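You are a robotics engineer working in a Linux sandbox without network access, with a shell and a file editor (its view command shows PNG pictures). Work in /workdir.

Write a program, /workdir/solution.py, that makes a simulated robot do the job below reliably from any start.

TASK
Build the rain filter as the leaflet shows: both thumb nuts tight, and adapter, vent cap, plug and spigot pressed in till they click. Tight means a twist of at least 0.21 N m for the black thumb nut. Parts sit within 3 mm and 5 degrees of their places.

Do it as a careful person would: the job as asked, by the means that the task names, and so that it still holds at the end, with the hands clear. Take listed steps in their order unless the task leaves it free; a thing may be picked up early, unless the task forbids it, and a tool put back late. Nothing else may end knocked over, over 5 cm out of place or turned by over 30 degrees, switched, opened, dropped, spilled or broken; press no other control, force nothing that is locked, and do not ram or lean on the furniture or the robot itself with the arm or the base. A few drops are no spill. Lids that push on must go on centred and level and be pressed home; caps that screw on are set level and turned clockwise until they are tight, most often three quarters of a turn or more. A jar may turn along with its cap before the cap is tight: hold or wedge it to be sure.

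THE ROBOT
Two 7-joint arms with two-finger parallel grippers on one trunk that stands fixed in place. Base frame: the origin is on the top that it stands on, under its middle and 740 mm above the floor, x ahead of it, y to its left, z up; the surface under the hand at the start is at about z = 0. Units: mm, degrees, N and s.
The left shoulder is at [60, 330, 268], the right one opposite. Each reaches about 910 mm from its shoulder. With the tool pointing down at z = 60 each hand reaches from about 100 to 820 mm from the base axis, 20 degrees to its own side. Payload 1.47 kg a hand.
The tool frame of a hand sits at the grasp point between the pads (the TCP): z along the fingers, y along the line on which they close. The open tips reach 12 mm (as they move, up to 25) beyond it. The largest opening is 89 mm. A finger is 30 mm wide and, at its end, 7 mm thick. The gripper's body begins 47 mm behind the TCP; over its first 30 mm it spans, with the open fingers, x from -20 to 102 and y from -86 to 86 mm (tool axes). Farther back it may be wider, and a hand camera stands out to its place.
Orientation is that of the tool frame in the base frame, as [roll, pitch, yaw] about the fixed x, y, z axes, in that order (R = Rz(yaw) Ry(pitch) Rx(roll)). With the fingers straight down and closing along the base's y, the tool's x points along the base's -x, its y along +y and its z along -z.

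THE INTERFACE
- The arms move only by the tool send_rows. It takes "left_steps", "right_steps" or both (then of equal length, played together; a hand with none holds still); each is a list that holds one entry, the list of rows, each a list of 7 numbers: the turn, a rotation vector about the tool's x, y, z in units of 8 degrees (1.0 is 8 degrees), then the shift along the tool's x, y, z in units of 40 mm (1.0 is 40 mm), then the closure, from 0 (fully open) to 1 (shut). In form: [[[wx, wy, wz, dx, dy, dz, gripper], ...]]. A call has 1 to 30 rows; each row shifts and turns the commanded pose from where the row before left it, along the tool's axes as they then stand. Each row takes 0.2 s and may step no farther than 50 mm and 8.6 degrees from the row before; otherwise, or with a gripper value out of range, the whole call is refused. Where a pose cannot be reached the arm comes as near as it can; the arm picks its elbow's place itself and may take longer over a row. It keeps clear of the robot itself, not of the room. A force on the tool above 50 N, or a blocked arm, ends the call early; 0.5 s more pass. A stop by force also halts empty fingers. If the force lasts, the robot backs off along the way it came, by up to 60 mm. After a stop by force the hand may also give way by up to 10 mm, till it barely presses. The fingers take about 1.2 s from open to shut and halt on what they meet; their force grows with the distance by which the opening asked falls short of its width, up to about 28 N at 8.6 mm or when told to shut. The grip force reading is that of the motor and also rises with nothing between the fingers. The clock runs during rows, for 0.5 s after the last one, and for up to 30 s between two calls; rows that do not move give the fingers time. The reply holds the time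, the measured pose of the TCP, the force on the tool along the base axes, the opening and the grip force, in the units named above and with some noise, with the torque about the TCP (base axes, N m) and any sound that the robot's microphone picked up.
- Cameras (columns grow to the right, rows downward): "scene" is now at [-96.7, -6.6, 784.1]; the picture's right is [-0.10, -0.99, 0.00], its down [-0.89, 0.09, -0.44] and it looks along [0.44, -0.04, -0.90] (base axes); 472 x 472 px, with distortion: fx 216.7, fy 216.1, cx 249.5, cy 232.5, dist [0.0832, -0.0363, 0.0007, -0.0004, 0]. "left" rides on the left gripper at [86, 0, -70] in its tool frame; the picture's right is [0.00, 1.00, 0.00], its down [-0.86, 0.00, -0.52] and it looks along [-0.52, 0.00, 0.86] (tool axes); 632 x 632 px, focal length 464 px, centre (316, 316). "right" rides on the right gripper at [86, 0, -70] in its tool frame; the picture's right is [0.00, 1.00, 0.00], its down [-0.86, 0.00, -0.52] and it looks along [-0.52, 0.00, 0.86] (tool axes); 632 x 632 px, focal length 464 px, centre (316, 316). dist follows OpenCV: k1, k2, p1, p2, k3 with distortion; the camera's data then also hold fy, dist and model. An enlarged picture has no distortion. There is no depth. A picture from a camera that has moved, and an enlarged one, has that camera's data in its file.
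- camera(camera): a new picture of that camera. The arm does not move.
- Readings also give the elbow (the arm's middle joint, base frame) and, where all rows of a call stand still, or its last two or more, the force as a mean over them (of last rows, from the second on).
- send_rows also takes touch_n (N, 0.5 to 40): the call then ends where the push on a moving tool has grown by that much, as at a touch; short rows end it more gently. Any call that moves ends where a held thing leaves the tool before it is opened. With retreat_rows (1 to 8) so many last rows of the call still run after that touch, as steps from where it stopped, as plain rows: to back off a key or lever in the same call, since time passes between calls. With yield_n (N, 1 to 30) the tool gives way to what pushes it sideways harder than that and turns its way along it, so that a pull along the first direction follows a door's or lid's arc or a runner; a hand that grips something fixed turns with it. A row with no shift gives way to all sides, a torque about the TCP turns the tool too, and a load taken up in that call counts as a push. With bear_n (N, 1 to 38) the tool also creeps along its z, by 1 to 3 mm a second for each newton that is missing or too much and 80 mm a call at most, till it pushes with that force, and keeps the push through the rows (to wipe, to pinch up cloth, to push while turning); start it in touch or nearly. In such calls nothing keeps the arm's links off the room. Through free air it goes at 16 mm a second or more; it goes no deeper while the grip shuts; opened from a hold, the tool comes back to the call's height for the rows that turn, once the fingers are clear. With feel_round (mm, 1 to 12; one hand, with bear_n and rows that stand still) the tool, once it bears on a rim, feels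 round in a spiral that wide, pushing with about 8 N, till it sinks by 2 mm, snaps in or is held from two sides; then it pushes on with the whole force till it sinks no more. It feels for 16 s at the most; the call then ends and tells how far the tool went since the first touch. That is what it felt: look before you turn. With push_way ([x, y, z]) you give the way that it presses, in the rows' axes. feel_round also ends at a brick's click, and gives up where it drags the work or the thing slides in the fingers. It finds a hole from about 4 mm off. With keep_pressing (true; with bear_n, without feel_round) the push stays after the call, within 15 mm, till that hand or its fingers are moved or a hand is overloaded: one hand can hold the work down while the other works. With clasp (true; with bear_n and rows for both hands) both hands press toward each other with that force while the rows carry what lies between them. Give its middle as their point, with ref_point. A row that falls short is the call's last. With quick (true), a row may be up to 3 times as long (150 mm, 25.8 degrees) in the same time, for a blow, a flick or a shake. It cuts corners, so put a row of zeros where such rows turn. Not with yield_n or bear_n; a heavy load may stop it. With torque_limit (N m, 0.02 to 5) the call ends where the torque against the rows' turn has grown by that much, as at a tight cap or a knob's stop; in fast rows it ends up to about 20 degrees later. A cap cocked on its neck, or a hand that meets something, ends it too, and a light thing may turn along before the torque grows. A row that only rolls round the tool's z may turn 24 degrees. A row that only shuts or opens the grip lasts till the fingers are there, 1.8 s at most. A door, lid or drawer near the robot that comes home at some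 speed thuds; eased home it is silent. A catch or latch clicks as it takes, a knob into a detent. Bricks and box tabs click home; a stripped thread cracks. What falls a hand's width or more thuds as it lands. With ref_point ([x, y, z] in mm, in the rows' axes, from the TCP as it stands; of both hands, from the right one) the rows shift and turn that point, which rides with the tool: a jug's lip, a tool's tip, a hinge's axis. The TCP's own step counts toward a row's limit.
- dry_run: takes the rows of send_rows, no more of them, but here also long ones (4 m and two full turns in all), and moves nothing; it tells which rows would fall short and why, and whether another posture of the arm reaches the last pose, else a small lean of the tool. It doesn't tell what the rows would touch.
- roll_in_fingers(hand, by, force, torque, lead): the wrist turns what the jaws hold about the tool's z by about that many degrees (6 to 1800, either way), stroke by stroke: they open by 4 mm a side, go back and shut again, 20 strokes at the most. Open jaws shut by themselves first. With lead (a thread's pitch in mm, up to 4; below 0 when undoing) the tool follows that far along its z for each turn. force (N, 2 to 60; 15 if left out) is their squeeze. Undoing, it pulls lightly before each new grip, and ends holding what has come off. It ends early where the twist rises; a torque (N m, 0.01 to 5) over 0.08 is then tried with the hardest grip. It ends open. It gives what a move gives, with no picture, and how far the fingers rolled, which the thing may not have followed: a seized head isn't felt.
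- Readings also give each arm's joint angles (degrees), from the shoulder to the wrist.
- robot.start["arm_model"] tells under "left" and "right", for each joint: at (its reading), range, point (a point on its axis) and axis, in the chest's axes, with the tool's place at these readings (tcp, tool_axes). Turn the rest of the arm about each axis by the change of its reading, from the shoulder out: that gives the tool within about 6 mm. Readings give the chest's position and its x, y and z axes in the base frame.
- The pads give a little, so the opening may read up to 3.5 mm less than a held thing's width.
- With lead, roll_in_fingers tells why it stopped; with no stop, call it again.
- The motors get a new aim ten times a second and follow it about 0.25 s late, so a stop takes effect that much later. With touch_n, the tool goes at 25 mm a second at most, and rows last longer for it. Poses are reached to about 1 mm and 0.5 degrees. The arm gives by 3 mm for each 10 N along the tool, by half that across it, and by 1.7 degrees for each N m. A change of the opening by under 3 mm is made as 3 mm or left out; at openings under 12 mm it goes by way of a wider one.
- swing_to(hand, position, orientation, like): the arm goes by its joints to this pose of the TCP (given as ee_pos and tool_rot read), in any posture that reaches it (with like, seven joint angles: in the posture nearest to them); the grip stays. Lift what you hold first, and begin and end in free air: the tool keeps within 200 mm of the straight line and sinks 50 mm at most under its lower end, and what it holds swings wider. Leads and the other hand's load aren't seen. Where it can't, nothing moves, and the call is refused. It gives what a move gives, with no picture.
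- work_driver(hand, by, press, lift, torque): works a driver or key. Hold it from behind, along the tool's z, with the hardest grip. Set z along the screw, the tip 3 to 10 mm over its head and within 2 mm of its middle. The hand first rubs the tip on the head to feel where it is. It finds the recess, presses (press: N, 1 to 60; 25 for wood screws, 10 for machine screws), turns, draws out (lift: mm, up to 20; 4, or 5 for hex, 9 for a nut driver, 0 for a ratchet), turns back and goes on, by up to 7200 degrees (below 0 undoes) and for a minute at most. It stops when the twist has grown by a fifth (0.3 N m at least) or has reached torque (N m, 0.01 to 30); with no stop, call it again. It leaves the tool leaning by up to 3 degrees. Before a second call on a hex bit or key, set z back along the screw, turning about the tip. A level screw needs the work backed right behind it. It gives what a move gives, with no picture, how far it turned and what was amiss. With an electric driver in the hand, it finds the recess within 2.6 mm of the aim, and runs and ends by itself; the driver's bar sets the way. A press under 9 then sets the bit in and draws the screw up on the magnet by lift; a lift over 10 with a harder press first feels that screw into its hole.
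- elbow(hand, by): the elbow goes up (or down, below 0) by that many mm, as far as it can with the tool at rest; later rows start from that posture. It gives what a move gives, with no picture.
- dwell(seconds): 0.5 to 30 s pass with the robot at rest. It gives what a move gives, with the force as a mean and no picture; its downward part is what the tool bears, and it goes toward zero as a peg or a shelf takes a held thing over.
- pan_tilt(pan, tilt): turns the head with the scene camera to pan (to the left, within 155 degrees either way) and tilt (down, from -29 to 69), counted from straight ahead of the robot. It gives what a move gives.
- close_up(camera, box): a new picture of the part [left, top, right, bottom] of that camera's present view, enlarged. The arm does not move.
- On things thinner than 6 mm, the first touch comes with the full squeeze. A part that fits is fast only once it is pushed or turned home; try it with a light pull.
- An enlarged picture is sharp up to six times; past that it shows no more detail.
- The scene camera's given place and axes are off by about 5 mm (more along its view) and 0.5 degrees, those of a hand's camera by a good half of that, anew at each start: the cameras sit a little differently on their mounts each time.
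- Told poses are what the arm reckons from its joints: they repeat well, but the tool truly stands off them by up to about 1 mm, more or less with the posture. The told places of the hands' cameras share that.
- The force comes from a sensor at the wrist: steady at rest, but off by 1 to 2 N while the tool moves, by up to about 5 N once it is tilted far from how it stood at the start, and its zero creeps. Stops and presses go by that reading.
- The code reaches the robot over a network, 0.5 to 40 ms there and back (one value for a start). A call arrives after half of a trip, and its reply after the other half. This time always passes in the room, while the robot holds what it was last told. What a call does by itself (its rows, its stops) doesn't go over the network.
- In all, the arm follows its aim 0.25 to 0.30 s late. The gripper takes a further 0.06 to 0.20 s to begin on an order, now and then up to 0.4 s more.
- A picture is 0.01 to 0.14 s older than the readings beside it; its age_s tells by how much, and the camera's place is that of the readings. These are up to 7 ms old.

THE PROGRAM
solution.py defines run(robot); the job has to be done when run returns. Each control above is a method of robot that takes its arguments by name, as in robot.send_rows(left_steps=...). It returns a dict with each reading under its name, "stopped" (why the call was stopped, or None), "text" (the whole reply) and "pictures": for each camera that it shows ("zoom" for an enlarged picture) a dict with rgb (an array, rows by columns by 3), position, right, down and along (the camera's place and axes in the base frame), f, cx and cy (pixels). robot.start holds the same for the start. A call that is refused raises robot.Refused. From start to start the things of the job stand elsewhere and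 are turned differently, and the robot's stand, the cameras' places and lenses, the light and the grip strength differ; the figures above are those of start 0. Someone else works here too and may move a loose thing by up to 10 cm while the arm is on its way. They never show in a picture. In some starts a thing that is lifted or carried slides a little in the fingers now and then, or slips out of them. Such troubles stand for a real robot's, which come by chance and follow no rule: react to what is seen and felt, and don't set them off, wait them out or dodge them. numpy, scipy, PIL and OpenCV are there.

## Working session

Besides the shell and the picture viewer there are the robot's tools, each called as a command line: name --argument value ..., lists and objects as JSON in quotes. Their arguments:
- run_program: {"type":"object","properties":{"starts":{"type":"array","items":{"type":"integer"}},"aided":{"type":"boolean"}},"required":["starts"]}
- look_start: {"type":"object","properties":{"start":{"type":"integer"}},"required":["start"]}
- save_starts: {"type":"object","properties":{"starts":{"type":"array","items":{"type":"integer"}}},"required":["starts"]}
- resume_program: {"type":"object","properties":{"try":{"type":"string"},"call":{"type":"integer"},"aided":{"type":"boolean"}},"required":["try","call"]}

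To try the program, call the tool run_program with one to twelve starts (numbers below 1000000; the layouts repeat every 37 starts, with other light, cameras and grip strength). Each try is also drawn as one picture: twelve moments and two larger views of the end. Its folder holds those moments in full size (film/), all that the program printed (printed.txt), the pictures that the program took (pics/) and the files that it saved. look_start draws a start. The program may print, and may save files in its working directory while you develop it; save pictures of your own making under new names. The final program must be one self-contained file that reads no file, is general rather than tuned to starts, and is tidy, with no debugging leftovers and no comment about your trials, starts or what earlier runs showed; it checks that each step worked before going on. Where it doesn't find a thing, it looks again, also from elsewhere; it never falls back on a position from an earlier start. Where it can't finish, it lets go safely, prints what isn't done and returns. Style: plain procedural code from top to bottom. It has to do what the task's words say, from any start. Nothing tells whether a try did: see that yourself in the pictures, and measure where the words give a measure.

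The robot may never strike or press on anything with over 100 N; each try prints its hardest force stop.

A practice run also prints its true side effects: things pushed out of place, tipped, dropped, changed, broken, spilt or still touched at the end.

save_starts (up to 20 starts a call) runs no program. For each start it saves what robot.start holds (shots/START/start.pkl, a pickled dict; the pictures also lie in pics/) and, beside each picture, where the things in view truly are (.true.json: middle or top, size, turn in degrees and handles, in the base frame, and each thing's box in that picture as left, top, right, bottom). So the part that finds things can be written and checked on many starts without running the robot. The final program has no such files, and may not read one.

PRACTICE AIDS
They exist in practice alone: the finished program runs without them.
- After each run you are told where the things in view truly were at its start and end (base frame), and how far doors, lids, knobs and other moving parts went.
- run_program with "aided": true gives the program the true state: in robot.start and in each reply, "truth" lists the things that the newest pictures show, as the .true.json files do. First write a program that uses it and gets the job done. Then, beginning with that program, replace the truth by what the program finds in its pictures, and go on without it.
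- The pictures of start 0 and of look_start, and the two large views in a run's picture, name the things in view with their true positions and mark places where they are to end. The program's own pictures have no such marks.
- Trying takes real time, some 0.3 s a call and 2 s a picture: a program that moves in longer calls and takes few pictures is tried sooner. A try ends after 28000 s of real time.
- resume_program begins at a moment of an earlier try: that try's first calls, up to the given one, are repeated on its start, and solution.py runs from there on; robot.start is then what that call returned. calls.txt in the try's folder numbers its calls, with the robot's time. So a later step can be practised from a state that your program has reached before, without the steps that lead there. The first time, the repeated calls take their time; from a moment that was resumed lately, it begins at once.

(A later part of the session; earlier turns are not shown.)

run_program --starts '[69,72]' --aided true

```text
start 69: the program crashed; ended at 4005 s after 1910 calls; force stops 25, the hardest at 70 N; side effects: none; picture: runs/029_start69/film.png
truly, at the start (base frame, mm): weir plate middle [365.0, 300.0, 44.0], turned -90.0 degrees; coarse screen middle [365.0, 258.0, 44.0], turned -90.0 degrees; fine screen middle [365.0, 342.0, 44.0], turned -90.0 degrees; leaf basket middle [193.0, 174.0, 36.0], turned 77.0 degrees; float ball middle [469.0, 112.0, 18.0], turned -111.0 degrees; filter lid middle [390.0, 40.0, 64.0], turned -90.0 degrees; black thumb nut middle [463.0, -216.0, 8.0], turned -120.0 degrees; black thumb nut middle [333.0, -198.0, 16.0], turned 150.0 degrees; downspout adapter middle [179.0, 342.0, 22.0], turned -6.0 degrees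; vent cap middle [92.0, -186.0, 10.0], turned 17.0 degrees; drain plug middle [243.0, -192.0, 25.0], turned -90.0 degrees; hose spigot middle [272.0, -253.0, 21.0], turned -82.0 degrees; brass thumb nut middle [250.0, -585.0, 113.0], turned -90.0 degrees; cracked roller middle [245.0, -450.0, 20.0], turned -90.0 degrees; filter leaflet middle [610.0, 6.0, 133.0], turned -91.0 degrees; steel roller middle [250.0, -585.0, 78.0], turned 90.0 degrees
truly, at the end (base frame, mm): weir plate middle [121.0, -58.0, 44.0], turned 127.0 degrees; coarse screen middle [261.0, 29.0, 105.0], turned -90.0 degrees; fine screen middle [258.0, 99.0, 33.0], turned -83.0 degrees; leaf basket middle [246.0, 18.0, 46.0], turned 174.0 degrees; float ball middle [260.0, -41.0, 38.0], turned 136.0 degrees; filter lid middle [484.0, 43.0, 14.0], turned -93.0 degrees; black thumb nut middle [260.0, -98.0, 115.0], turned 118.0 degrees; black thumb nut middle [278.0, 70.0, 39.0], turned -16.0 degrees; downspout adapter middle [179.0, 342.0, 22.0], turned -6.0 degrees; vent cap middle [92.0, -186.0, 10.0], turned 17.0 degrees; drain plug middle [243.0, -192.0, 25.0], turned -90.0 degrees; hose spigot middle [272.0, -253.0, 21.0], turned -82.0 degrees; filter leaflet middle [630.0, 7.0, 133.0], turned -92.0 degrees; cracked roller middle [245.0, -450.0, 20.0], turned -90.0 degrees
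^^^^^^^^^^
  File "solution.py", line 1839, in run
    mount(job, to_do[0])
    ~~~~~^^^^^^^^^^^^^^^
  File "solution.py", line 1969, in mount
    _mount(job, name); _p('RESULT', name, 'ok', job.robot.n - _began[0] if _began[0] else 0, round(_time.process_time() - _began[1]))
    ~~~~~~^^^^^^^^^^^
  File "solution.py", line 1917, in g
    try: r = f(*a, **k)
             ~^^^^^^^^^
  File "solution.py", line 1795, in mount
    fetch(job, name)
    ~~~~~^^^^^^^^^^^
  File "solution.py", line 1628, in fetch
    part, plan, better_place = plan_fetch(job, name)
                               ~~~~~~~~~~^^^^^^^^^^^
  File "solution.py", line 1917, in g
    try: r = f(*a, **k)
             ~^^^^^^^^^
  File "solution.py", line 1588, in plan_fetch
    seat = seat_of(job, name)
  File "solution.py", line 1381, in seat_of
    pose = place_of(job, name) @ shift(z=BALL_DROP * (name == "ball"))
           ~~~~~~~~^^^^^^^^^^^
  File "solution.py", line 1039, in place_of
    return job.places[SEATS[name][0]] @ SEATS[name][1]
           ~~~~~~~~~~^^^^^^^^^^^^^^^^
KeyError: 'lid'

Traceback (most recent call last):
  File "solution.py", line 1943, in run
    try: _run(Logged(robot))
         ~~~~^^^^^^^^^^^^^^^
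  File "solution.py", line 1839, in run
    mount(job, to_do[0])
    ~~~~~^^^^^^^^^^^^^^^
  File "solution.py", line 1969, in mount
    _mount(job, name); _p('RESULT', name, 'ok', job.robot.n - _began[0] if _began[0] else 0, round(_time.process_time() - _began[1]))
    ~~~~~~^^^^^^^^^^^
  File "solution.py", line 1917, in g
    try: r = f(*a, **k)
             ~^^^^^^^^^
  File "solution.py", line 1795, in mount
    fetch(job, name)
    ~~~~~^^^^^^^^^^^
  File "solution.py", line 1628, in fetch
    part, plan, better_place = plan_fetch(job, name)
                               ~~~~~~~~~~^^^^^^^^^^^
  File "solution.py", line 1917, in g
    try: r = f(*a, **k)
             ~^^^^^^^^^
  File "solution.py", line 1588, in plan_fetch
    seat = seat_of(job, name)
  File "solution.py", line 1381, in seat_of
    pose = place_of(job, name) @ shift(z=BALL_DROP * (name == "ball"))
           ~~~~~~~~^^^^^^^^^^^
  File "solution.py", line 1039, in place_of
    return job.places[SEATS[name][0]] @ SEATS[name][1]
           ~~~~~~~~~~^^^^^^^^^^^^^^^^
KeyError: 'lid'

start 72: the program ran to its end; ended at 3592 s after 1938 calls; force stops 1, the hardest at 50 N; side effects: none; picture: runs/029_start72/film.png
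truly, at the start (base frame, mm): weir plate middle [365.0, 100.0, 44.0], turned -90.0 degrees; coarse screen middle [365.0, 58.0, 44.0], turned -90.0 degrees; fine screen middle [365.0, 142.0, 44.0], turned -90.0 degrees; leaf basket middle [221.0, 111.0, 36.0], turned 50.0 degrees; float ball middle [299.0, -317.0, 18.0], turned -56.0 degrees; filter lid middle [390.0, -160.0, 64.0], turned -90.0 degrees; black thumb nut middle [443.0, -274.0, 8.0], turned -115.0 degrees; black thumb nut middle [417.0, -329.0, 8.0], turned -102.0 degrees; downspout adapter middle [497.0, 60.0, 22.0], turned 73.0 degrees; vent cap middle [436.0, -448.0, 10.0], turned 142.0 degrees; drain plug middle [305.0, -417.0, 21.0], turned -85.0 degrees; hose spigot middle [233.0, -464.0, 25.0], turned -90.0 degrees; filter leaflet middle [602.0, -216.0, 133.0], turned -86.0 degrees
truly, at the end (base frame, mm): 
basket: forced drop
basket: it has slid in the fingers
basket: this grip does not suit its place
basket: the hand was stopped: stopped in row 5 (right hand): the held thing left the tool; the commanded pose is now the measured one
ball: forced drop
weir plate: forced drop
weir plate: it has slid in the fingers
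coarse screen: forced drop
coarse screen: no hand can take it
coarse screen: no hand can take it
coarse screen: it lies otherwise than it seemed to
coarse screen: it does not go in
coarse screen: this grip does not suit its place
coarse screen: it is not where it was
coarse screen: no hand can take it
coarse screen: no hand can take it
coarse screen: no hand can take it
coarse screen: no hand can take it
coarse screen: no hand can take it
coarse screen: no hand can take it
coarse screen: no hand can take it
fine screen: forced drop
fine screen: no hand can take it
fine screen: no hand can take it
fine screen: no hand can take it
fine screen: no hand can take it
fine screen: no hand can take it
fine screen: no hand can take it
fine screen: no hand can take it
fine screen: no hand can take it
fine screen: no hand can take it
fine screen: no hand can take it
fine screen: no hand can take it
fine screen: no hand can take it
fine screen: no hand can take it
lid: forced drop
lid: no hand can take it
first nut: forced drop
first nut: forced drop
first nut: the fingers met something on the way to it
first nut: the fingers met something on the way to it
first nut: the fingers met something on the way to it
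first nut: it does not go in
first nut: this grip does not suit its place
first nut: it does not go in
first nut: this grip does not suit its place
adapter: forced drop
adapter: it has slid in the fingers
vent cap: forced drop
vent cap: it is nowhere to be seen
plug: forced drop
plug: the hand fell short
plug: this grip does not suit its place
plug: the hand fell short
plug: the hand fell short
plug: this grip does not suit its place
plug: the hand fell short
plug: this grip does not suit its place
plug: the hand was stopped: stopped in row 3 (left hand): the force on the tool passed its limit at 50 N (the readings are from after the stop); the commanded pose is now the measured one
plug: this grip does not suit its place
spigot: forced drop
the rain filter is built
```

```bash
cd /workdir; grep -v -E 'housing|feel|hold|seat \[|!!' runs/029_start69/debug.txt | cut -c1-190 | head -190
```

```text
[12 18s]   calibrated right True [ 86.5   2.6 -74.4]
[29 41s]   calibrated left True [ 87.   -4.4 -71.1]
[35 47s]   fixture lid 0.33 0.6s (array([389.8,  42.3,  50. ]), np.float64(0.4))
[35 47s]   fixture rack 0.43 0.4s (array([362.4, 303.7,   0. ]), np.float64(0.0))
[35 47s]   fixture board 0.46 0.5s (array([ 308.8, -228.7,    0. ]), np.float64(-0.2))
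[35 47s]   fixture leaflet 0.66 0.9s (array([521. ,   9.4,   0. ]), np.float64(-1.1))
[63 82s]   find ball n=9 0.66 0.7s at [467.5 112.7  18. ] err [-1.5  0.7 -0. ] tilt 0/0
[63 82s]   find basket n=9 0.51 7.0s at [191.6 175.8  36. ] err [-1.4  1.8 -0. ] tilt 0/0
[63 82s]   find coarse screen n=9 0.85 1.3s at [363.6 258.8  44.1] err [-1.4  0.8  0.1] tilt 0/0
[63 82s]   find fine screen n=9 0.59 1.1s at [364.1 342.5  44. ] err [-0.9  0.5  0. ] tilt 0/0
[63 82s]   find weir plate n=9 0.42 45.6s at [363.7 300.9  44. ] err [-1.3  0.9  0. ] tilt 0/0
[63 82s]   find plug n=9 0.52 2.1s at [ 242.4 -190.6   25.7] err [-0.6  1.4  0.7] tilt 90/90
[63 82s]   find spigot n=9 0.56 2.8s at [ 271.2 -251.9   20.9] err [-0.8  1.1 -0.1] tilt 90/89
[63 82s]   find first nut n=9 0.45 1.4s at [ 332.9 -197.1   16.1] err [-0.1  0.9  0.1] tilt 0/0
[63 82s]   find second nut n=9 0.60 1.3s at [ 462.1 -215.7    8. ] err [-0.9  0.3  0. ] tilt 0/0
[63 82s]   find adapter n=9 0.68 14.0s at [178.6 343.4  21.6] err [-0.4  1.4 -0.4] tilt 0/0
[63 82s]   find vent cap n=9 0.75 3.9s at [  91.8 -184.6    9.6] err [-0.2  1.4 -0.4] tilt 0/0
[63 82s] == MOUNT basket
[63 82s]   plan basket right lean 0 span 56 open 78 cost 5.0 staged False 1.0s
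[76 137s]   find basket n=1 0.65 0.1s at [192.2 175.2  36.1] err [-0.8  1.2  0.1] tilt 0/0
[81 141s]   find basket n=2 0.66 0.3s at [193.  174.9  36.1] err [0.  0.9 0.1] tilt 0/0
[89 151s]   took w=54.0 at [192.5 175.5 106.6] err [0.5 0.5 0.6] tilt 0/0
[92 155s] DROP basket from [257.8 116.9 108.4]
[95 158s] >> basket: forced drop
[96 160s]   search basket
[109 176s]   find basket n=4 0.00 54.0s NONE
[137 237s]   find basket n=9 0.00 52.4s NONE
[150 282s]   find basket n=4 0.00 50.4s NONE
[163 327s]   find basket n=4 0.00 47.3s NONE
[198 402s]   find basket n=9 0.30 59.1s at [261.3  34.3  47.1] err [0.3 1.3 0.1] tilt 86/86
[198 402s] >> basket: no hand can take it
[198 402s]   search basket
[210 445s]   find basket n=4 0.00 49.4s NONE
[238 507s]   find basket n=9 0.00 54.2s NONE
[250 550s]   find basket n=4 0.00 44.2s NONE
[262 591s]   find basket n=4 0.00 24.2s NONE
[292 649s]   find basket n=9 0.36 49.1s at [261.2  34.3  47.3] err [0.2 1.3 0.3] tilt 87/86
[292 649s] >> basket: no hand can take it
[292 649s]   search basket
[304 692s]   find basket n=4 0.00 46.2s NONE
[332 753s]   find basket n=9 0.00 52.4s NONE
[344 795s]   find basket n=4 0.00 42.8s NONE
[356 836s]   find basket n=4 0.00 31.8s NONE
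[356 836s] RESULT basket FAILED _Spent() 261 707
[356 836s] == MOUNT ball
[356 836s]   plan ball left lean 0 span 36 open 58 cost 2.6 staged False 0.3s
[364 873s]   find ball n=1 0.95 0.0s at [468.8 111.9  19.5] err [-0.2 -0.1  1.5] tilt 0/0
[366 874s]   find ball n=2 0.93 0.1s at [467.9 111.8  18.2] err [-1.1 -0.2  0.2] tilt 0/0
[374 884s]   took w=36.0 at [468.1 112.1  87.7] err [-0.9  0.1  0.7] tilt 0/0
[376 887s] DROP ball from [373.1  18.5 143.1]
[379 890s] >> ball: forced drop
[380 892s]   search ball
[393 908s]   find ball n=4 0.82 0.5s at [344.8  18.4  73.1] err [-0.2  0.4  0.1] tilt 0/22
[393 908s]   plan ball left lean 0 span 36 open 58 cost 2.6 staged False 0.4s
[397 913s]   find ball n=1 0.95 0.0s at [344.9  18.1  74.4] err [-0.1  0.1  1.4] tilt 10/22
[399 914s]   find ball n=2 0.95 0.1s at [345.1  18.1  74.3] err [0.1 0.1 1.3] tilt 10/22
[407 924s]   took w=36.0 at [345.1  17.9 144.1] err [ 0.1 -0.1  1.1] tilt 10/22
[425 942s] RESULT ball ok 46 5
[425 942s] == MOUNT weir plate
[425 942s]   plan weir plate left lean 0 span 6 open 28 cost 2.3 staged False 0.1s
[429 946s]   find weir plate n=1 0.55 0.2s at [364.  300.3  43.9] err [-1.   0.3 -0.1] tilt 0/0
[431 947s]   find weir plate n=2 0.54 0.6s at [364.1 300.1  43.9] err [-0.9  0.1 -0.1] tilt 0/0
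[436 954s]   took w=6.0 at [363.6 299.6 113.9] err [-1.4 -0.4 -0.1] tilt 0/0
[437 955s] DROP weir plate from [365.1 299.3  96.8]
[440 958s] >> weir plate: forced drop
[441 960s]   search weir plate
[454 977s]   find weir plate n=4 0.55 1.2s at [364.  300.8  44.1] err [0.  0.8 0.1] tilt 0/0
[454 977s]   plan weir plate left lean 0 span 6 open 28 cost 2.7 staged False 0.1s
[458 983s]   find weir plate n=1 0.52 0.3s at [363.4 300.1  43.9] err [-0.6  0.1 -0.1] tilt 0/0
[460 985s]   find weir plate n=2 0.54 0.7s at [363.5 300.   43.9] err [-0.5  0.  -0.1] tilt 0/0
[468 995s]   took w=6.0 at [364.2 300.2 114.1] err [-0.8  0.2  0.1] tilt 0/0
[485 1016s] >> weir plate: it does not go in
[500 1038s] >> weir plate: it does not go in
[510 1054s] >> weir plate: it does not go in
[519 1070s] >> weir plate: it does not go in
[539 1094s]   plan weir plate left lean -12 span 6 open 28 cost 3.5 staged False 0.3s
[542 1096s]   find weir plate n=1 0.55 0.2s at [363.3 299.5  44. ] err [-0.7 -0.5 -0. ] tilt 0/0
[545 1099s]   find weir plate n=2 0.54 0.7s at [363.4 299.6  43.9] err [-0.6 -0.4 -0.1] tilt 0/0
[550 1106s]   took w=6.0 at [361.8 299.  114.2] err [-2.2 -0.   0.2] tilt 1/0
[565 1124s] >> weir plate: it does not go in
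[582 1147s] >> weir plate: it does not go in
[592 1163s] >> weir plate: it does not go in
[602 1179s] >> weir plate: it does not go in
[622 1205s]   plan weir plate right lean 12 span 6 open 28 cost 4.8 staged False 0.5s
[632 1224s]   find weir plate n=1 0.57 0.2s at [362.6 301.2  44. ] err [-1.4  1.2  0. ] tilt 180/0
[632 1224s] >> weir plate: it lies otherwise than it seemed to
[632 1224s]   plan weir plate left lean 45 span 6 open 28 cost 16.7 staged True 7.5s
[641 1249s]   find weir plate n=1 0.57 0.2s at [360.3 299.   44.1] err [-3.7 -1.   0.1] tilt 180/0
[643 1250s]   find weir plate n=2 0.54 0.6s at [359.7 299.2  44.1] err [-4.3 -0.8  0.1] tilt 180/0
[651 1260s]   took w=6.0 at [361.  300.2 115.1] err [-4.   0.2  0.1] tilt 179/0
[662 1276s]   plan weir plate left lean 38 span 6 open 28 cost 10.0 staged False 1.1s
[662 1276s] >> weir plate: no free way for the left arm
[662 1276s]   plan weir plate left lean -25 span 6 open 28 cost 10.9 staged False 1.0s
[662 1276s] >> weir plate: no free way for the left arm
[662 1276s]   plan weir plate left lean 38 span 6 open 28 cost 14.0 staged False 2.4s
[662 1276s] >> weir plate: no free way for the left arm
[662 1276s]   plan weir plate left lean -25 span 6 open 28 cost 14.9 staged False 2.3s
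[662 1276s] >> weir plate: no free way for the left arm
[662 1276s] RESULT weir plate FAILED Trouble('the weir plate could not be fitted') 222 58
[662 1276s] == MOUNT coarse screen
[662 1276s]   plan coarse screen left lean 0 span 6 open 28 cost 2.4 staged False 0.1s
[666 1296s]   find coarse screen n=1 0.83 0.2s at [364.3 258.3  44. ] err [-0.7  0.3 -0. ] tilt 0/0
[668 1298s]   find coarse screen n=2 0.75 0.6s at [364.3 258.2  44. ] err [-0.7  0.2 -0. ] tilt 0/0
[673 1305s]   took w=6.0 at [364.7 258.7 114.9] err [-0.3  0.7 -0.1] tilt 0/0
[673 1305s] DROP coarse screen from [364.8 258.8  78.9]
[676 1308s] >> coarse screen: forced drop
[677 1310s]   search coarse screen
[691 1331s]   find coarse screen n=4 0.92 0.9s at [364.  258.7  44.2] err [0.  0.7 0.2] tilt 0/0
[691 1331s]   plan coarse screen left lean 0 span 6 open 28 cost 2.7 staged False 0.1s
[695 1336s]   find coarse screen n=1 0.87 0.3s at [363.8 258.5  44. ] err [-0.2  0.5  0. ] tilt 0/0
[697 1338s]   find coarse screen n=2 0.77 0.7s at [363.7 258.4  44. ] err [-0.3  0.4  0. ] tilt 0/0
[701 1344s]   took w=6.0 at [363.2 258.7 114.9] err [-0.8  0.7 -0.1] tilt 0/0
[718 1364s] >> coarse screen: it does not go in
[731 1381s] >> coarse screen: it does not go in
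[746 1400s] >> coarse screen: it does not go in
[756 1415s] >> coarse screen: it does not go in
[769 1431s]   plan coarse screen left lean -12 span 6 open 28 cost 3.5 staged False 0.2s
[772 1433s]   find coarse screen n=1 0.74 0.2s at [363.4 258.4  44. ] err [-0.6  0.4  0. ] tilt 0/0
[776 1436s]   find coarse screen n=2 0.71 0.5s at [363.4 258.4  44.1] err [-0.6  0.4  0.1] tilt 0/0
[784 1446s]   took w=6.0 at [363.6 258.2 114.6] err [-0.4  0.2 -0.4] tilt 0/0
[797 1462s] >> coarse screen: it does not go in
[806 1475s] >> coarse screen: it does not go in
[815 1488s] >> coarse screen: it does not go in
[826 1503s] >> coarse screen: it does not go in
[841 1522s]   plan coarse screen left lean 12 span 6 open 28 cost 4.8 staged False 0.5s
[848 1529s]   find coarse screen n=1 0.84 0.2s at [363.6 257.7  44. ] err [-0.4 -0.3 -0. ] tilt 0/0
[851 1531s]   find coarse screen n=2 0.73 0.6s at [363.7 257.5  44. ] err [-0.3 -0.5 -0. ] tilt 0/0
[855 1538s]   took w=6.0 at [364.1 258.  114.6] err [ 0.1  0.  -0.4] tilt 0/0
[863 1549s] >> coarse screen: it does not go in
[874 1567s] >> coarse screen: it does not go in
[885 1583s] >> coarse screen: it does not go in
[901 1604s] >> coarse screen: it does not go in
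[918 1626s]   plan coarse screen left lean -25 span 6 open 28 cost 5.3 staged False 0.7s
[921 1629s]   find coarse screen n=1 0.80 0.3s at [363.  258.2  44. ] err [-2.   0.2  0. ] tilt 0/0
[923 1631s]   find coarse screen n=2 0.74 0.8s at [363.  258.1  44. ] err [-2.   0.1  0. ] tilt 0/0
[928 1638s]   took w=6.0 at [363.4 257.4 114.2] err [-1.6 -0.6  0.2] tilt 0/0
[937 1647s] RESULT coarse screen FAILED _Spent() 261 27
[939 1650s] == MOUNT fine screen
[939 1650s]   plan fine screen left lean 0 span 6 open 28 cost 2.3 staged False 0.2s
[947 1658s]   find fine screen n=1 0.68 0.2s at [363.9 341.9  43.9] err [-1.1 -0.1 -0.1] tilt 0/0
[952 1663s]   find fine screen n=2 0.64 0.7s at [364.  341.9  44. ] err [-1.  -0.1 -0. ] tilt 0/0
[960 1672s]   took w=6.0 at [364.1 342.6 114.8] err [-0.9  0.6 -0.2] tilt 0/0
[961 1674s] DROP fine screen from [375.8 225.5 118.3]
[964 1677s] >> fine screen: forced drop
[965 1679s]   search fine screen
[979 1701s]   find fine screen n=4 0.63 9.5s at [365.  226.3  36.1] err [-0.   0.3  0.1] tilt 0/0
[979 1701s]   plan fine screen left lean 0 span 6 open 28 cost 2.7 staged False 0.1s
[983 1714s]   find fine screen n=1 0.80 0.3s at [364.2 226.   35.9] err [-0.8 -0.  -0.1] tilt 0/0
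[987 1718s]   find fine screen n=2 0.70 0.8s at [363.9 226.   36. ] err [-1.1 -0.   0. ] tilt 0/0
[992 1725s]   took w=6.0 at [364.1 225.9 106.2] err [-0.9 -0.1  0.2] tilt 0/0
[996 1730s] >> fine screen: it has left the fingers
[1000 1736s]   search fine screen
[1012 1749s]   find fine screen n=4 0.54 8.3s at [259.7  78.8  64.9] err [-0.3  0.8 -0.1] tilt 96/96
[1012 1749s]   plan fine screen left lean 0 span 6 open 13 cost 11.9 staged True 4.2s
[1016 1766s]   find fine screen n=1 0.41 8.7s at [259.2  78.7  64.9] err [-0.8  0.7 -0.1] tilt 96/95
[1020 1780s] >> fine screen: the hand fell short
[1023 1784s]   plan fine screen left lean 0 span 6 open 13 cost 12.6 staged True 4.8s
[1030 1797s]   find fine screen n=1 0.38 3.2s at [260.3  78.8  66.4] err [ 0.3 -3.2  2.4] tilt 84/98
[1030 1797s] >> fine screen: it lies otherwise than it seemed to
[1030 1797s] >> fine screen: no hand can take it
[1030 1797s]   search fine screen
[1045 1827s]   find fine screen n=4 0.40 79.0s at [261.   81.2  63.7] err [ 1.  -0.8 -0.3] tilt 80/98
[1045 1827s] >> fine screen: no hand can take it
[1045 1827s]   search fine screen
[1058 1874s]   find fine screen n=4 0.39 81.4s at [261.   81.8  64.7] err [ 1.  -0.2  0.7] tilt 82/98
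[1058 1874s] >> fine screen: no hand can take it
[1058 1874s]   search fine screen
[1071 1920s]   find fine screen n=4 0.40 77.4s at [260.9  82.   64.8] err [ 0.9 -0.   0.8] tilt 81/98
[1071 1920s] >> fine screen: no hand can take it
[1071 1920s]   search fine screen
[1084 1966s]   find fine screen n=4 0.43 72.4s at [260.9  82.   63.9] err [ 0.9 -0.  -0.1] tilt 82/98
[1084 1966s] >> fine screen: no hand can take it
[1084 1966s]   search fine screen
[1097 2012s]   find fine screen n=4 0.42 82.8s at [260.9  82.8  65.3] err [0.9 0.8 1.3] tilt 83/98
[1097 2012s] >> fine screen: no hand can take it
[1097 2012s]   search fine screen
[1110 2058s]   find fine screen n=4 0.38 78.2s at [260.1  82.5  65.1] err [0.1 0.5 1.1] tilt 84/98
[1110 2058s] >> fine screen: no hand can take it
[1110 2058s]   search fine screen
[1123 2105s]   find fine screen n=4 0.40 82.2s at [261.   82.1  63.2] err [ 1.   0.1 -0.8] tilt 80/98
[1123 2105s] >> fine screen: no hand can take it
[1123 2105s]   search fine screen
[1136 2151s]   find fine screen n=4 0.45 76.5s at [260.6  82.7  64.6] err [0.6 0.7 0.6] tilt 83/98
[1136 2151s] >> fine screen: no hand can take it
[1136 2151s]   search fine screen
[1149 2197s]   find fine screen n=4 0.41 77.5s at [260.6  82.1  63.9] err [ 0.6  0.1 -0.1] tilt 81/98
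[1149 2197s] >> fine screen: no hand can take it
[1149 2197s] RESULT fine screen FAILED Trouble('the fine screen could not be fitted') 185 789
[1149 2197s] == MOUNT lid
[1149 2197s]   plan lid left lean 0 span 12 open 34 cost 2.5 staged False 0.1s
```

```bash
cd /workdir && grep -v -E 'housing|feel|hold|seat \[|!!' runs/029_start72/debug.txt | cut -c1-170 | sed -n '20,260p'
```

```text
[73 119s]   find basket n=1 0.77 0.1s at [221.1 110.9  36. ] err [ 0.1 -0.1  0. ] tilt 0/0
[78 123s]   find basket n=2 0.78 0.3s at [221.1 111.   36. ] err [ 0.1 -0.   0. ] tilt 0/0
[86 133s]   took w=55.6 at [220.1 111.8 105.7] err [ 0.1 -0.2 -0.3] tilt 0/0
[87 134s] DROP basket from [253.   28.4 171.3]
[90 138s] >> basket: forced drop
[91 139s]   search basket
[103 155s]   find basket n=4 0.00 46.7s NONE
[131 212s]   find basket n=9 0.00 39.4s NONE
[146 260s]   find basket n=4 0.53 41.5s at [252.8 201.   27.3] err [ 0.8 -0.   0.3] tilt 87/86
[146 260s]   plan basket left lean -115 span 49.5 open 72 cost 14.0 staged True 3.9s
[158 310s]   find basket n=1 0.53 0.1s at [252.3 199.9  27.9] err [ 0.3 -1.1  0.9] tilt 90/86
[162 313s]   find basket n=2 0.48 0.2s at [252.4 199.6  27.9] err [ 0.4 -1.4  0.9] tilt 90/86
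[169 322s]   took w=49.2 at [252.4 199.8  97.3] err [-0.6 -2.2  2.3] tilt 90/87
[171 323s] >> basket: it has slid in the fingers
[171 323s] >> basket: this grip does not suit its place
[179 335s]   plan basket left lean -115 span 49.5 open 72 cost 13.1 staged True 3.8s
[182 341s]   find basket n=1 0.54 0.1s at [251.4 198.   27.9] err [-0.6 -1.   0.9] tilt 90/86
[184 342s]   find basket n=2 0.55 0.2s at [251.  199.8  26.9] err [-1.   0.8 -0.1] tilt 88/86
[192 351s]   took w=50.0 at [251.8 197.6  96.6] err [-0.2 -2.4  0.6] tilt 90/87
[204 365s]   plan basket right lean -50 span 56 open 69 cost 22.6 staged False 2.7s
[217 391s]   find basket n=1 0.53 0.1s at [241.5 101.3  25.4] err [ 0.5  0.3 -1.6] tilt 86/86
[219 392s]   find basket n=2 0.53 0.3s at [242.  101.1  25.5] err [ 1.   0.1 -1.5] tilt 86/86
[227 402s] >> basket: the hand was stopped: stopped in row 5 (right hand): the held thing left the tool; the commanded pose is now the measured one
[228 403s]   search basket
[240 418s]   find basket n=4 0.00 50.2s NONE
[270 484s]   find basket n=9 0.00 50.9s NONE
[283 530s]   find basket n=4 0.00 12.2s NONE
[297 559s]   find basket n=4 0.00 46.2s NONE
[325 619s]   find basket n=9 0.47 10.9s at [267.1 104.   27.3] err [ 0.1 -0.   0.3] tilt 87/86
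[325 619s]   plan basket right lean -65 span 56 open 63 cost 16.1 staged True 5.1s
[332 645s]   find basket n=1 0.56 0.1s at [267.8 104.3  25.9] err [ 0.8  0.3 -1.1] tilt 86/86
[334 646s]   find basket n=2 0.59 0.3s at [267.8 104.7  26.4] err [ 0.8  0.7 -0.6] tilt 86/86
[341 655s]   took w=55.6 at [268.4 105.   96.2] err [ 1.4  0.  -0.8] tilt 87/87
[351 667s] RESULT basket FAILED _Spent() 261 350
[353 670s] == MOUNT ball
[353 670s]   plan ball right lean 0 span 36 open 49 cost 4.5 staged False 0.5s
[359 678s]   find ball n=1 0.90 0.0s at [ 299.8 -317.2   19.1] err [ 0.8 -0.2  1.1] tilt 17/0
[361 680s]   find ball n=2 0.87 0.1s at [ 300.  -317.2   19. ] err [ 1.  -0.2  1. ] tilt 17/0
[365 686s]   took w=36.0 at [ 299.7 -317.4   89.1] err [ 0.7 -0.4  0.1] tilt 17/0
[367 689s] DROP ball from [ 261.6 -242.3  128. ]
[370 693s] >> ball: forced drop
[371 694s]   search ball
[384 711s]   find ball n=4 0.70 0.2s at [ 262.4 -241.8   38. ] err [ 0.4  0.2 -0. ] tilt 0/167
[385 711s] RESULT ball ok 15 3
[385 711s] == MOUNT weir plate
[385 711s]   plan weir plate left lean 0 span 6 open 28 cost 3.3 staged False 0.1s
[395 731s]   find weir plate n=1 0.65 0.2s at [365.2 100.3  44. ] err [0.2 0.3 0. ] tilt 0/0
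[400 735s]   find weir plate n=2 0.62 0.5s at [365.3 100.4  43.9] err [ 0.3  0.4 -0.1] tilt 0/0
[408 745s]   took w=6.0 at [364.4 100.1 114.6] err [-0.6  0.1 -0.4] tilt 1/0
[408 745s] DROP weir plate from [364.7 100.2  78.6]
[411 749s] >> weir plate: forced drop
[412 751s]   search weir plate
[425 772s]   find weir plate n=4 0.67 0.8s at [363.5 100.3  43.9] err [-0.5  0.3 -0.1] tilt 0/0
[425 772s]   plan weir plate left lean 0 span 6 open 28 cost 2.8 staged False 0.1s
[429 776s]   find weir plate n=1 0.59 0.2s at [364.4 100.2  44. ] err [ 0.4  0.2 -0. ] tilt 0/0
[431 778s]   find weir plate n=2 0.58 0.5s at [364.3 100.2  44. ] err [0.3 0.2 0. ] tilt 0/0
[439 788s]   took w=6.0 at [364.2 100.8 114.7] err [ 0.2 -0.2 -0.3] tilt 1/0
[442 792s] >> weir plate: it has slid in the fingers
[454 812s] RESULT weir plate ok 43 6
[454 812s] == MOUNT coarse screen
[454 812s]   plan coarse screen left lean 0 span 6 open 28 cost 2.9 staged False 0.1s
[458 817s]   find coarse screen n=1 0.89 0.2s at [365.1  58.3  43.9] err [ 0.1  0.3 -0.1] tilt 0/0
[461 819s]   find coarse screen n=2 0.86 0.5s at [365.   58.4  44. ] err [ 0.   0.4 -0. ] tilt 0/0
[469 829s]   took w=6.0 at [365.5  59.1 113.9] err [ 0.5  0.1 -0.1] tilt 1/0
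[471 832s] DROP coarse screen from [ 285.3 -140.2  126.2]
[474 835s] >> coarse screen: forced drop
[475 836s]   search coarse screen
[487 850s]   find coarse screen n=4 0.44 64.1s at [ 259.9 -182.5   93.9] err [-0.1  0.5 -2.1] tilt 90/90
[487 850s] >> coarse screen: no hand can take it
[487 850s]   search coarse screen
[500 895s]   find coarse screen n=4 0.46 28.6s at [ 250.4 -149.6   64. ] err [ -9.6  33.4 -32. ] tilt 90/90
[500 895s] >> coarse screen: no hand can take it
[500 895s]   search coarse screen
[513 941s]   find coarse screen n=4 0.51 9.4s at [ 260.1 -182.3   95.4] err [ 0.1  0.7 -0.6] tilt 90/90
[513 941s]   plan coarse screen right lean -12 span 72 open 89 cost 16.5 staged True 15.9s
[526 987s]   find coarse screen n=1 0.63 0.2s at [ 259.7 -182.6   95.4] err [-0.3  0.4 -0.6] tilt 90/90
[531 992s]   find coarse screen n=2 0.60 0.6s at [ 259.7 -182.6   95.6] err [-0.3  0.4 -0.4] tilt 90/90
[531 992s] >> coarse screen: it lies otherwise than it seemed to
[532 994s]   plan coarse screen right lean -25 span 72 open 89 cost 22.2 staged True 14.5s
[535 1010s]   find coarse screen n=1 0.68 0.2s at [ 259.3 -182.6   95.7] err [-0.7  0.4 -0.3] tilt 90/90
[538 1012s]   find coarse screen n=2 0.66 0.6s at [ 259.4 -182.7   95.7] err [-0.6  0.3 -0.3] tilt 90/90
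[542 1018s]   took w=72.0 at [ 259.3 -182.4  165.7] err [-0.7 -0.4 -0.3] tilt 90/90
[552 1033s] >> coarse screen: it does not go in
[553 1034s] >> coarse screen: this grip does not suit its place
[569 1056s]   plan coarse screen right lean -25 span 72 open 89 cost 26.2 staged True 12.8s
[575 1074s]   find coarse screen n=1 0.00 2.7s NONE
[575 1074s] >> coarse screen: it is not where it was
[575 1074s]   search coarse screen
[589 1096s]   find coarse screen n=4 0.60 8.4s at [ 260.3 -178.8   44.4] err [0.3 0.2 0.4] tilt 90/90
[589 1096s] >> coarse screen: no hand can take it
[589 1096s]   search coarse screen
[601 1121s]   find coarse screen n=4 0.51 8.1s at [ 259.8 -178.5   43.7] err [-0.2  0.5 -0.3] tilt 90/90
[601 1121s] >> coarse screen: no hand can take it
[601 1121s]   search coarse screen
[613 1146s]   find coarse screen n=4 0.59 8.2s at [ 260.  -179.1   43.9] err [-0.  -0.1 -0.1] tilt 90/90
[613 1146s] >> coarse screen: no hand can take it
[613 1146s]   search coarse screen
[625 1170s]   find coarse screen n=4 0.61 8.5s at [ 259.9 -178.7   43.5] err [-0.1  0.3 -0.5] tilt 90/90
[625 1170s] >> coarse screen: no hand can take it
[625 1170s]   search coarse screen
[637 1196s]   find coarse screen n=4 0.53 9.4s at [ 261.4 -178.3   46.1] err [1.4 0.7 2.1] tilt 90/90
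[637 1196s] >> coarse screen: no hand can take it
[637 1196s]   search coarse screen
[649 1222s]   find coarse screen n=4 0.58 9.1s at [ 261.4 -178.    45.4] err [1.4 1.  1.4] tilt 90/90
[649 1222s] >> coarse screen: no hand can take it
[649 1222s]   search coarse screen
[661 1248s]   find coarse screen n=4 0.52 10.2s at [ 260.  -178.8   43.9] err [-0.   0.2 -0.1] tilt 90/90
[661 1248s] >> coarse screen: no hand can take it
[661 1248s] RESULT coarse screen FAILED Trouble('the coarse screen could not be fitted') 187 249
[661 1248s] == MOUNT fine screen
[661 1248s]   plan fine screen left lean 0 span 6 open 28 cost 3.3 staged False 0.1s
[672 1276s]   find fine screen n=1 0.74 0.2s at [364.6 142.3  43.9] err [-0.4  0.3 -0.1] tilt 0/0
[674 1278s]   find fine screen n=2 0.75 0.5s at [364.6 142.4  43.9] err [-0.4  0.4 -0.1] tilt 0/0
[682 1288s]   took w=6.0 at [364.5 142.1 114.3] err [-0.5  0.1 -0.7] tilt 1/0
[683 1289s] DROP fine screen from [369.1  33.8 103.3]
[686 1292s] >> fine screen: forced drop
[687 1294s]   search fine screen
[700 1312s]   find fine screen n=4 0.53 8.7s at [333.6  -3.5   6.6] err [-0.4  0.5 -1.4] tilt 96/93
[700 1312s] >> fine screen: no hand can take it
[700 1312s]   search fine screen
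[712 1336s]   find fine screen n=4 0.52 10.3s at [333.4  -3.2   6.8] err [-0.6  0.8 -1.2] tilt 94/93
[712 1336s] >> fine screen: no hand can take it
[712 1336s]   search fine screen
[725 1366s]   find fine screen n=4 0.56 9.1s at [333.8  -3.6   7.4] err [-0.2  0.4 -0.6] tilt 96/93
[725 1366s] >> fine screen: no hand can take it
[725 1366s]   search fine screen
[738 1394s]   find fine screen n=4 0.54 9.1s at [333.8  -3.4   6.8] err [-0.2  0.6 -1.2] tilt 92/93
[738 1394s] >> fine screen: no hand can take it
[738 1394s]   search fine screen
[751 1422s]   find fine screen n=4 0.52 8.4s at [333.9  -3.4   6.7] err [-0.1  0.6 -1.3] tilt 87/93
[751 1422s] >> fine screen: no hand can take it
[751 1422s]   search fine screen
[763 1445s]   find fine screen n=4 0.53 8.2s at [333.9  -3.7   7.7] err [-0.1  0.3 -0.3] tilt 90/93
[763 1445s] >> fine screen: no hand can take it
[763 1445s]   search fine screen
[776 1472s]   find fine screen n=4 0.52 9.1s at [334.1  -3.4   7.1] err [ 0.1  0.6 -0.9] tilt 88/93
[776 1472s] >> fine screen: no hand can take it
[776 1472s]   search fine screen
[789 1500s]   find fine screen n=4 0.50 8.7s at [333.5  -3.4   6.8] err [-0.5  0.6 -1.2] tilt 94/93
[789 1500s] >> fine screen: no hand can take it
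[789 1500s]   search fine screen
[802 1528s]   find fine screen n=4 0.53 8.6s at [334.   -3.5   7. ] err [ 0.   0.5 -1. ] tilt 93/93
[802 1528s] >> fine screen: no hand can take it
[802 1528s]   search fine screen
[815 1555s]   find fine screen n=4 0.54 10.1s at [333.9  -3.4   7.1] err [-0.1  0.6 -0.9] tilt 92/93
[815 1555s] >> fine screen: no hand can take it
[815 1555s]   search fine screen
[828 1584s]   find fine screen n=4 0.53 8.9s at [333.9  -3.6   6.7] err [-0.1  0.4 -1.3] tilt 92/93
[828 1584s] >> fine screen: no hand can take it
[828 1584s]   search fine screen
[841 1612s]   find fine screen n=4 0.54 8.4s at [333.9  -3.3   6.9] err [-0.1  0.7 -1.1] tilt 93/93
[841 1612s] >> fine screen: no hand can take it
[841 1612s]   search fine screen
[854 1639s]   find fine screen n=4 0.54 7.5s at [333.9  -3.6   6.9] err [-0.1  0.4 -1.1] tilt 92/93
[854 1639s] >> fine screen: no hand can take it
[854 1639s] RESULT fine screen FAILED Trouble('the fine screen could not be fitted') 168 159
[854 1639s] == MOUNT lid
[854 1639s]   plan lid left lean 0 span 12 open 34 cost 2.4 staged False 0.1s
[858 1652s]   find lid n=1 0.82 0.2s at [ 390.  -160.    63.3] err [-0.  -0.  -0.7] tilt 0/0
[860 1654s]   find lid n=2 0.81 0.6s at [ 389.9 -159.7   62.8] err [-0.1  0.3 -1.2] tilt 0/0
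[868 1664s]   took w=12.0 at [ 390.2 -159.3  132.3] err [ 0.2  0.7 -0.7] tilt 0/0
[869 1665s] DROP lid from [ 271.5 -161.2  139.1]
[872 1670s] >> lid: forced drop
[873 1671s]   search lid
[886 1686s]   find lid n=4 0.70 12.3s at [ 183.1 -149.4   52.9] err [-102.9   12.6  -56.1] tilt 133/0
[886 1686s] >> lid: no hand can take it
[886 1686s]   search lid
[901 1718s]   find lid n=4 0.62 16.8s at [ 285.8 -161.5  107.7] err [-0.2  0.5 -1.3] tilt 0/0
[901 1718s]   plan lid right lean 0 span 12 open 34 cost 4.0 staged False 0.4s
[912 1754s]   find lid n=1 0.75 0.3s at [ 285.8 -162.6  107.9] err [-0.2 -0.6 -1.1] tilt 0/0
[914 1755s]   find lid n=2 0.75 0.7s at [ 285.9 -162.7  108.1] err [-0.1 -0.7 -0.9] tilt 0/0
[918 1762s]   took w=12.0 at [ 285.9 -162.6  178.7] err [-0.1 -0.6 -0.3] tilt 0/0
[931 1776s] RESULT lid ok 59 38
[931 1776s] == MOUNT first nut
[931 1776s]   plan first nut right lean 0 span 29.4 open 51 cost 2.3 staged False 0.3s
[934 1779s]   find first nut n=1 0.65 0.1s at [ 416.5 -329.     8. ] err [-0.5 -0.   0. ] tilt 0/0
[939 1783s]   find first nut n=2 0.63 0.3s at [ 416.4 -329.     8. ] err [-0.6  0.   0. ] tilt 0/0
[947 1793s]   took w=30.0 at [ 415.9 -328.6   77.9] err [-0.1 -0.6 -0.1] tilt 0/0
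[949 1796s] DROP first nut from [ 369.2 -137.5  140.5]
[952 1801s] >> first nut: forced drop
[953 1802s]   search first nut
[965 1817s]   find first nut n=4 0.57 7.0s at [ 494.4 -283.     8. ] err [51.4 -9.  -0. ] tilt 180/0
[965 1817s]   plan second nut right lean 0 span 29.4 open 42 cost 2.5 staged True 153.9s
[969 1851s]   find second nut n=1 0.64 0.1s at [ 442.7 -274.1    8. ]
[974 1855s]   find second nut n=2 0.63 0.3s at [ 442.7 -274.     8. ]
[982 1865s]   took w=29.6 at [ 442.9 -273.6   78.1]
[983 1866s] DROP second nut from [ 442.9 -245.7   73.2]
[986 1869s] >> first nut: forced drop
[987 1871s]   plan first nut left lean 160 span 29.4 open 51 cost 18.4 staged True 140.7s
[1001 1925s]   find first nut n=1 0.58 0.1s at [ 493.6 -282.8    8. ]
[1005 1928s]   find first nut n=2 0.56 0.3s at [ 493.6 -282.7    8. ]
[1010 1934s] >> first nut: the fingers met something on the way to it
[1011 1936s]   plan first nut left lean 160 span 29.4 open 51 cost 17.7 staged True 142.5s
[1014 1968s]   find first nut n=1 0.57 0.1s at [ 493.6 -283.     8. ]
[1016 1969s]   find first nut n=2 0.58 0.3s at [ 493.6 -283.2    8. ]
[1017 1972s] >> first nut: the fingers met something on the way to it
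[1018 1973s]   plan first nut left lean -160 span 29.4 open 51 cost 17.6 staged True 137.6s
[1022 2009s]   find first nut n=1 0.63 0.1s at [ 494.3 -282.8    8. ]
[1024 2010s]   find first nut n=2 0.58 0.3s at [ 494.3 -283.1    8. ]
[1026 2014s] >> first nut: the fingers met something on the way to it
[1027 2015s]   plan first nut left lean -160 span 29.4 open 51 cost 18.2 staged True 146.0s
[1030 2047s]   find first nut n=1 0.69 0.1s at [ 493.9 -282.9    8. ]
[1032 2048s]   find first nut n=2 0.65 0.3s at [ 494.1 -283.     8. ]
[1036 2054s]   took w=29.6 at [ 494.6 -283.8   78. ] err [-0.4  0.2 -0. ] tilt 179/180
[1049 2071s] >> first nut: it does not go in
[1050 2072s] >> first nut: this grip does not suit its place
[1067 2093s]   plan first nut left lean -160 span 29.4 open 51 cost 18.0 staged True 149.5s
[1070 2125s]   find first nut n=1 0.65 0.1s at [ 494.4 -283.     8. ] err [ 0.4 -0.  -0. ] tilt 180/180
[1072 2126s]   find first nut n=2 0.64 0.3s at [ 494.5 -283.1    8. ] err [ 0.5 -0.1 -0. ] tilt 180/180
[1076 2132s]   took w=29.2 at [ 493.8 -283.9   77.8] err [-0.2  0.1 -1.2] tilt 179/180
[1090 2148s] >> first nut: it does not go in
[1091 2150s] >> first nut: this grip does not suit its place
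[1107 2169s]   plan first nut left lean -160 span 29.4 open 51 cost 18.8 staged True 136.8s
[1107 2169s] RESULT first nut FAILED _Spent() 121 1028
[1107 2169s] == MOUNT second nut
[1107 2169s]   search second nut
[1120 2213s]   find second nut n=4 0.62 7.9s at [ 491.  -227.2    7.9]
[1120 2213s]   plan second nut left lean 0 span 29.4 open 51 cost 4.5 staged False 0.5s
[1124 2227s]   find second nut n=1 0.63 0.1s at [ 490.5 -226.8    8. ]
[1126 2228s]   find second nut n=2 0.58 0.3s at [ 490.5 -227.     8. ]
[1131 2235s]   took w=30.0 at [ 489.8 -227.3   78.6]
[1151 2256s] RESULT second nut ok 0 13
[1151 2256s] == MOUNT adapter
[1151 2256s]   plan adapter left lean 0 span 57.8 open 80 cost 2.4 staged False 0.1s
[1155 2261s]   find adapter n=1 0.63 0.1s at [497.4  60.5  21.3]
[1159 2264s]   find adapter n=2 0.63 0.4s at [497.5  60.6  21.3]
[1167 2275s]   took w=58.0 at [497.2  61.5  90.4]
[1168 2276s] DROP adapter from [497.6  61.5  78.5]
[1171 2279s] >> adapter: forced drop
[1172 2281s]   search adapter
[1185 2296s]   find adapter n=4 0.63 8.3s at [498.   62.2  21.4]
[1185 2296s]   plan adapter left lean 0 span 57.8 open 80 cost 2.7 staged False 0.1s
[1190 2310s]   find adapter n=1 0.68 0.1s at [498.2  61.8  21.4]
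[1192 2312s]   find adapter n=2 0.66 0.4s at [498.3  61.7  21.4]
[1197 2318s]   took w=58.0 at [497.7  61.5  91.4]
[1201 2324s] >> adapter: it has slid in the fingers
[1217 2346s]   PUSH clicked False F [-1.4  3.2 26.6] 
[1244 2380s]   PUSH clicked True F [-1.5  3.8 27.6] 
[1252 2389s] RESULT adapter ok 81 16
[1252 2389s] == MOUNT vent cap
[1252 2389s]   plan vent cap right lean 0 span 24 open 46 cost 4.3 staged False 0.4s
```

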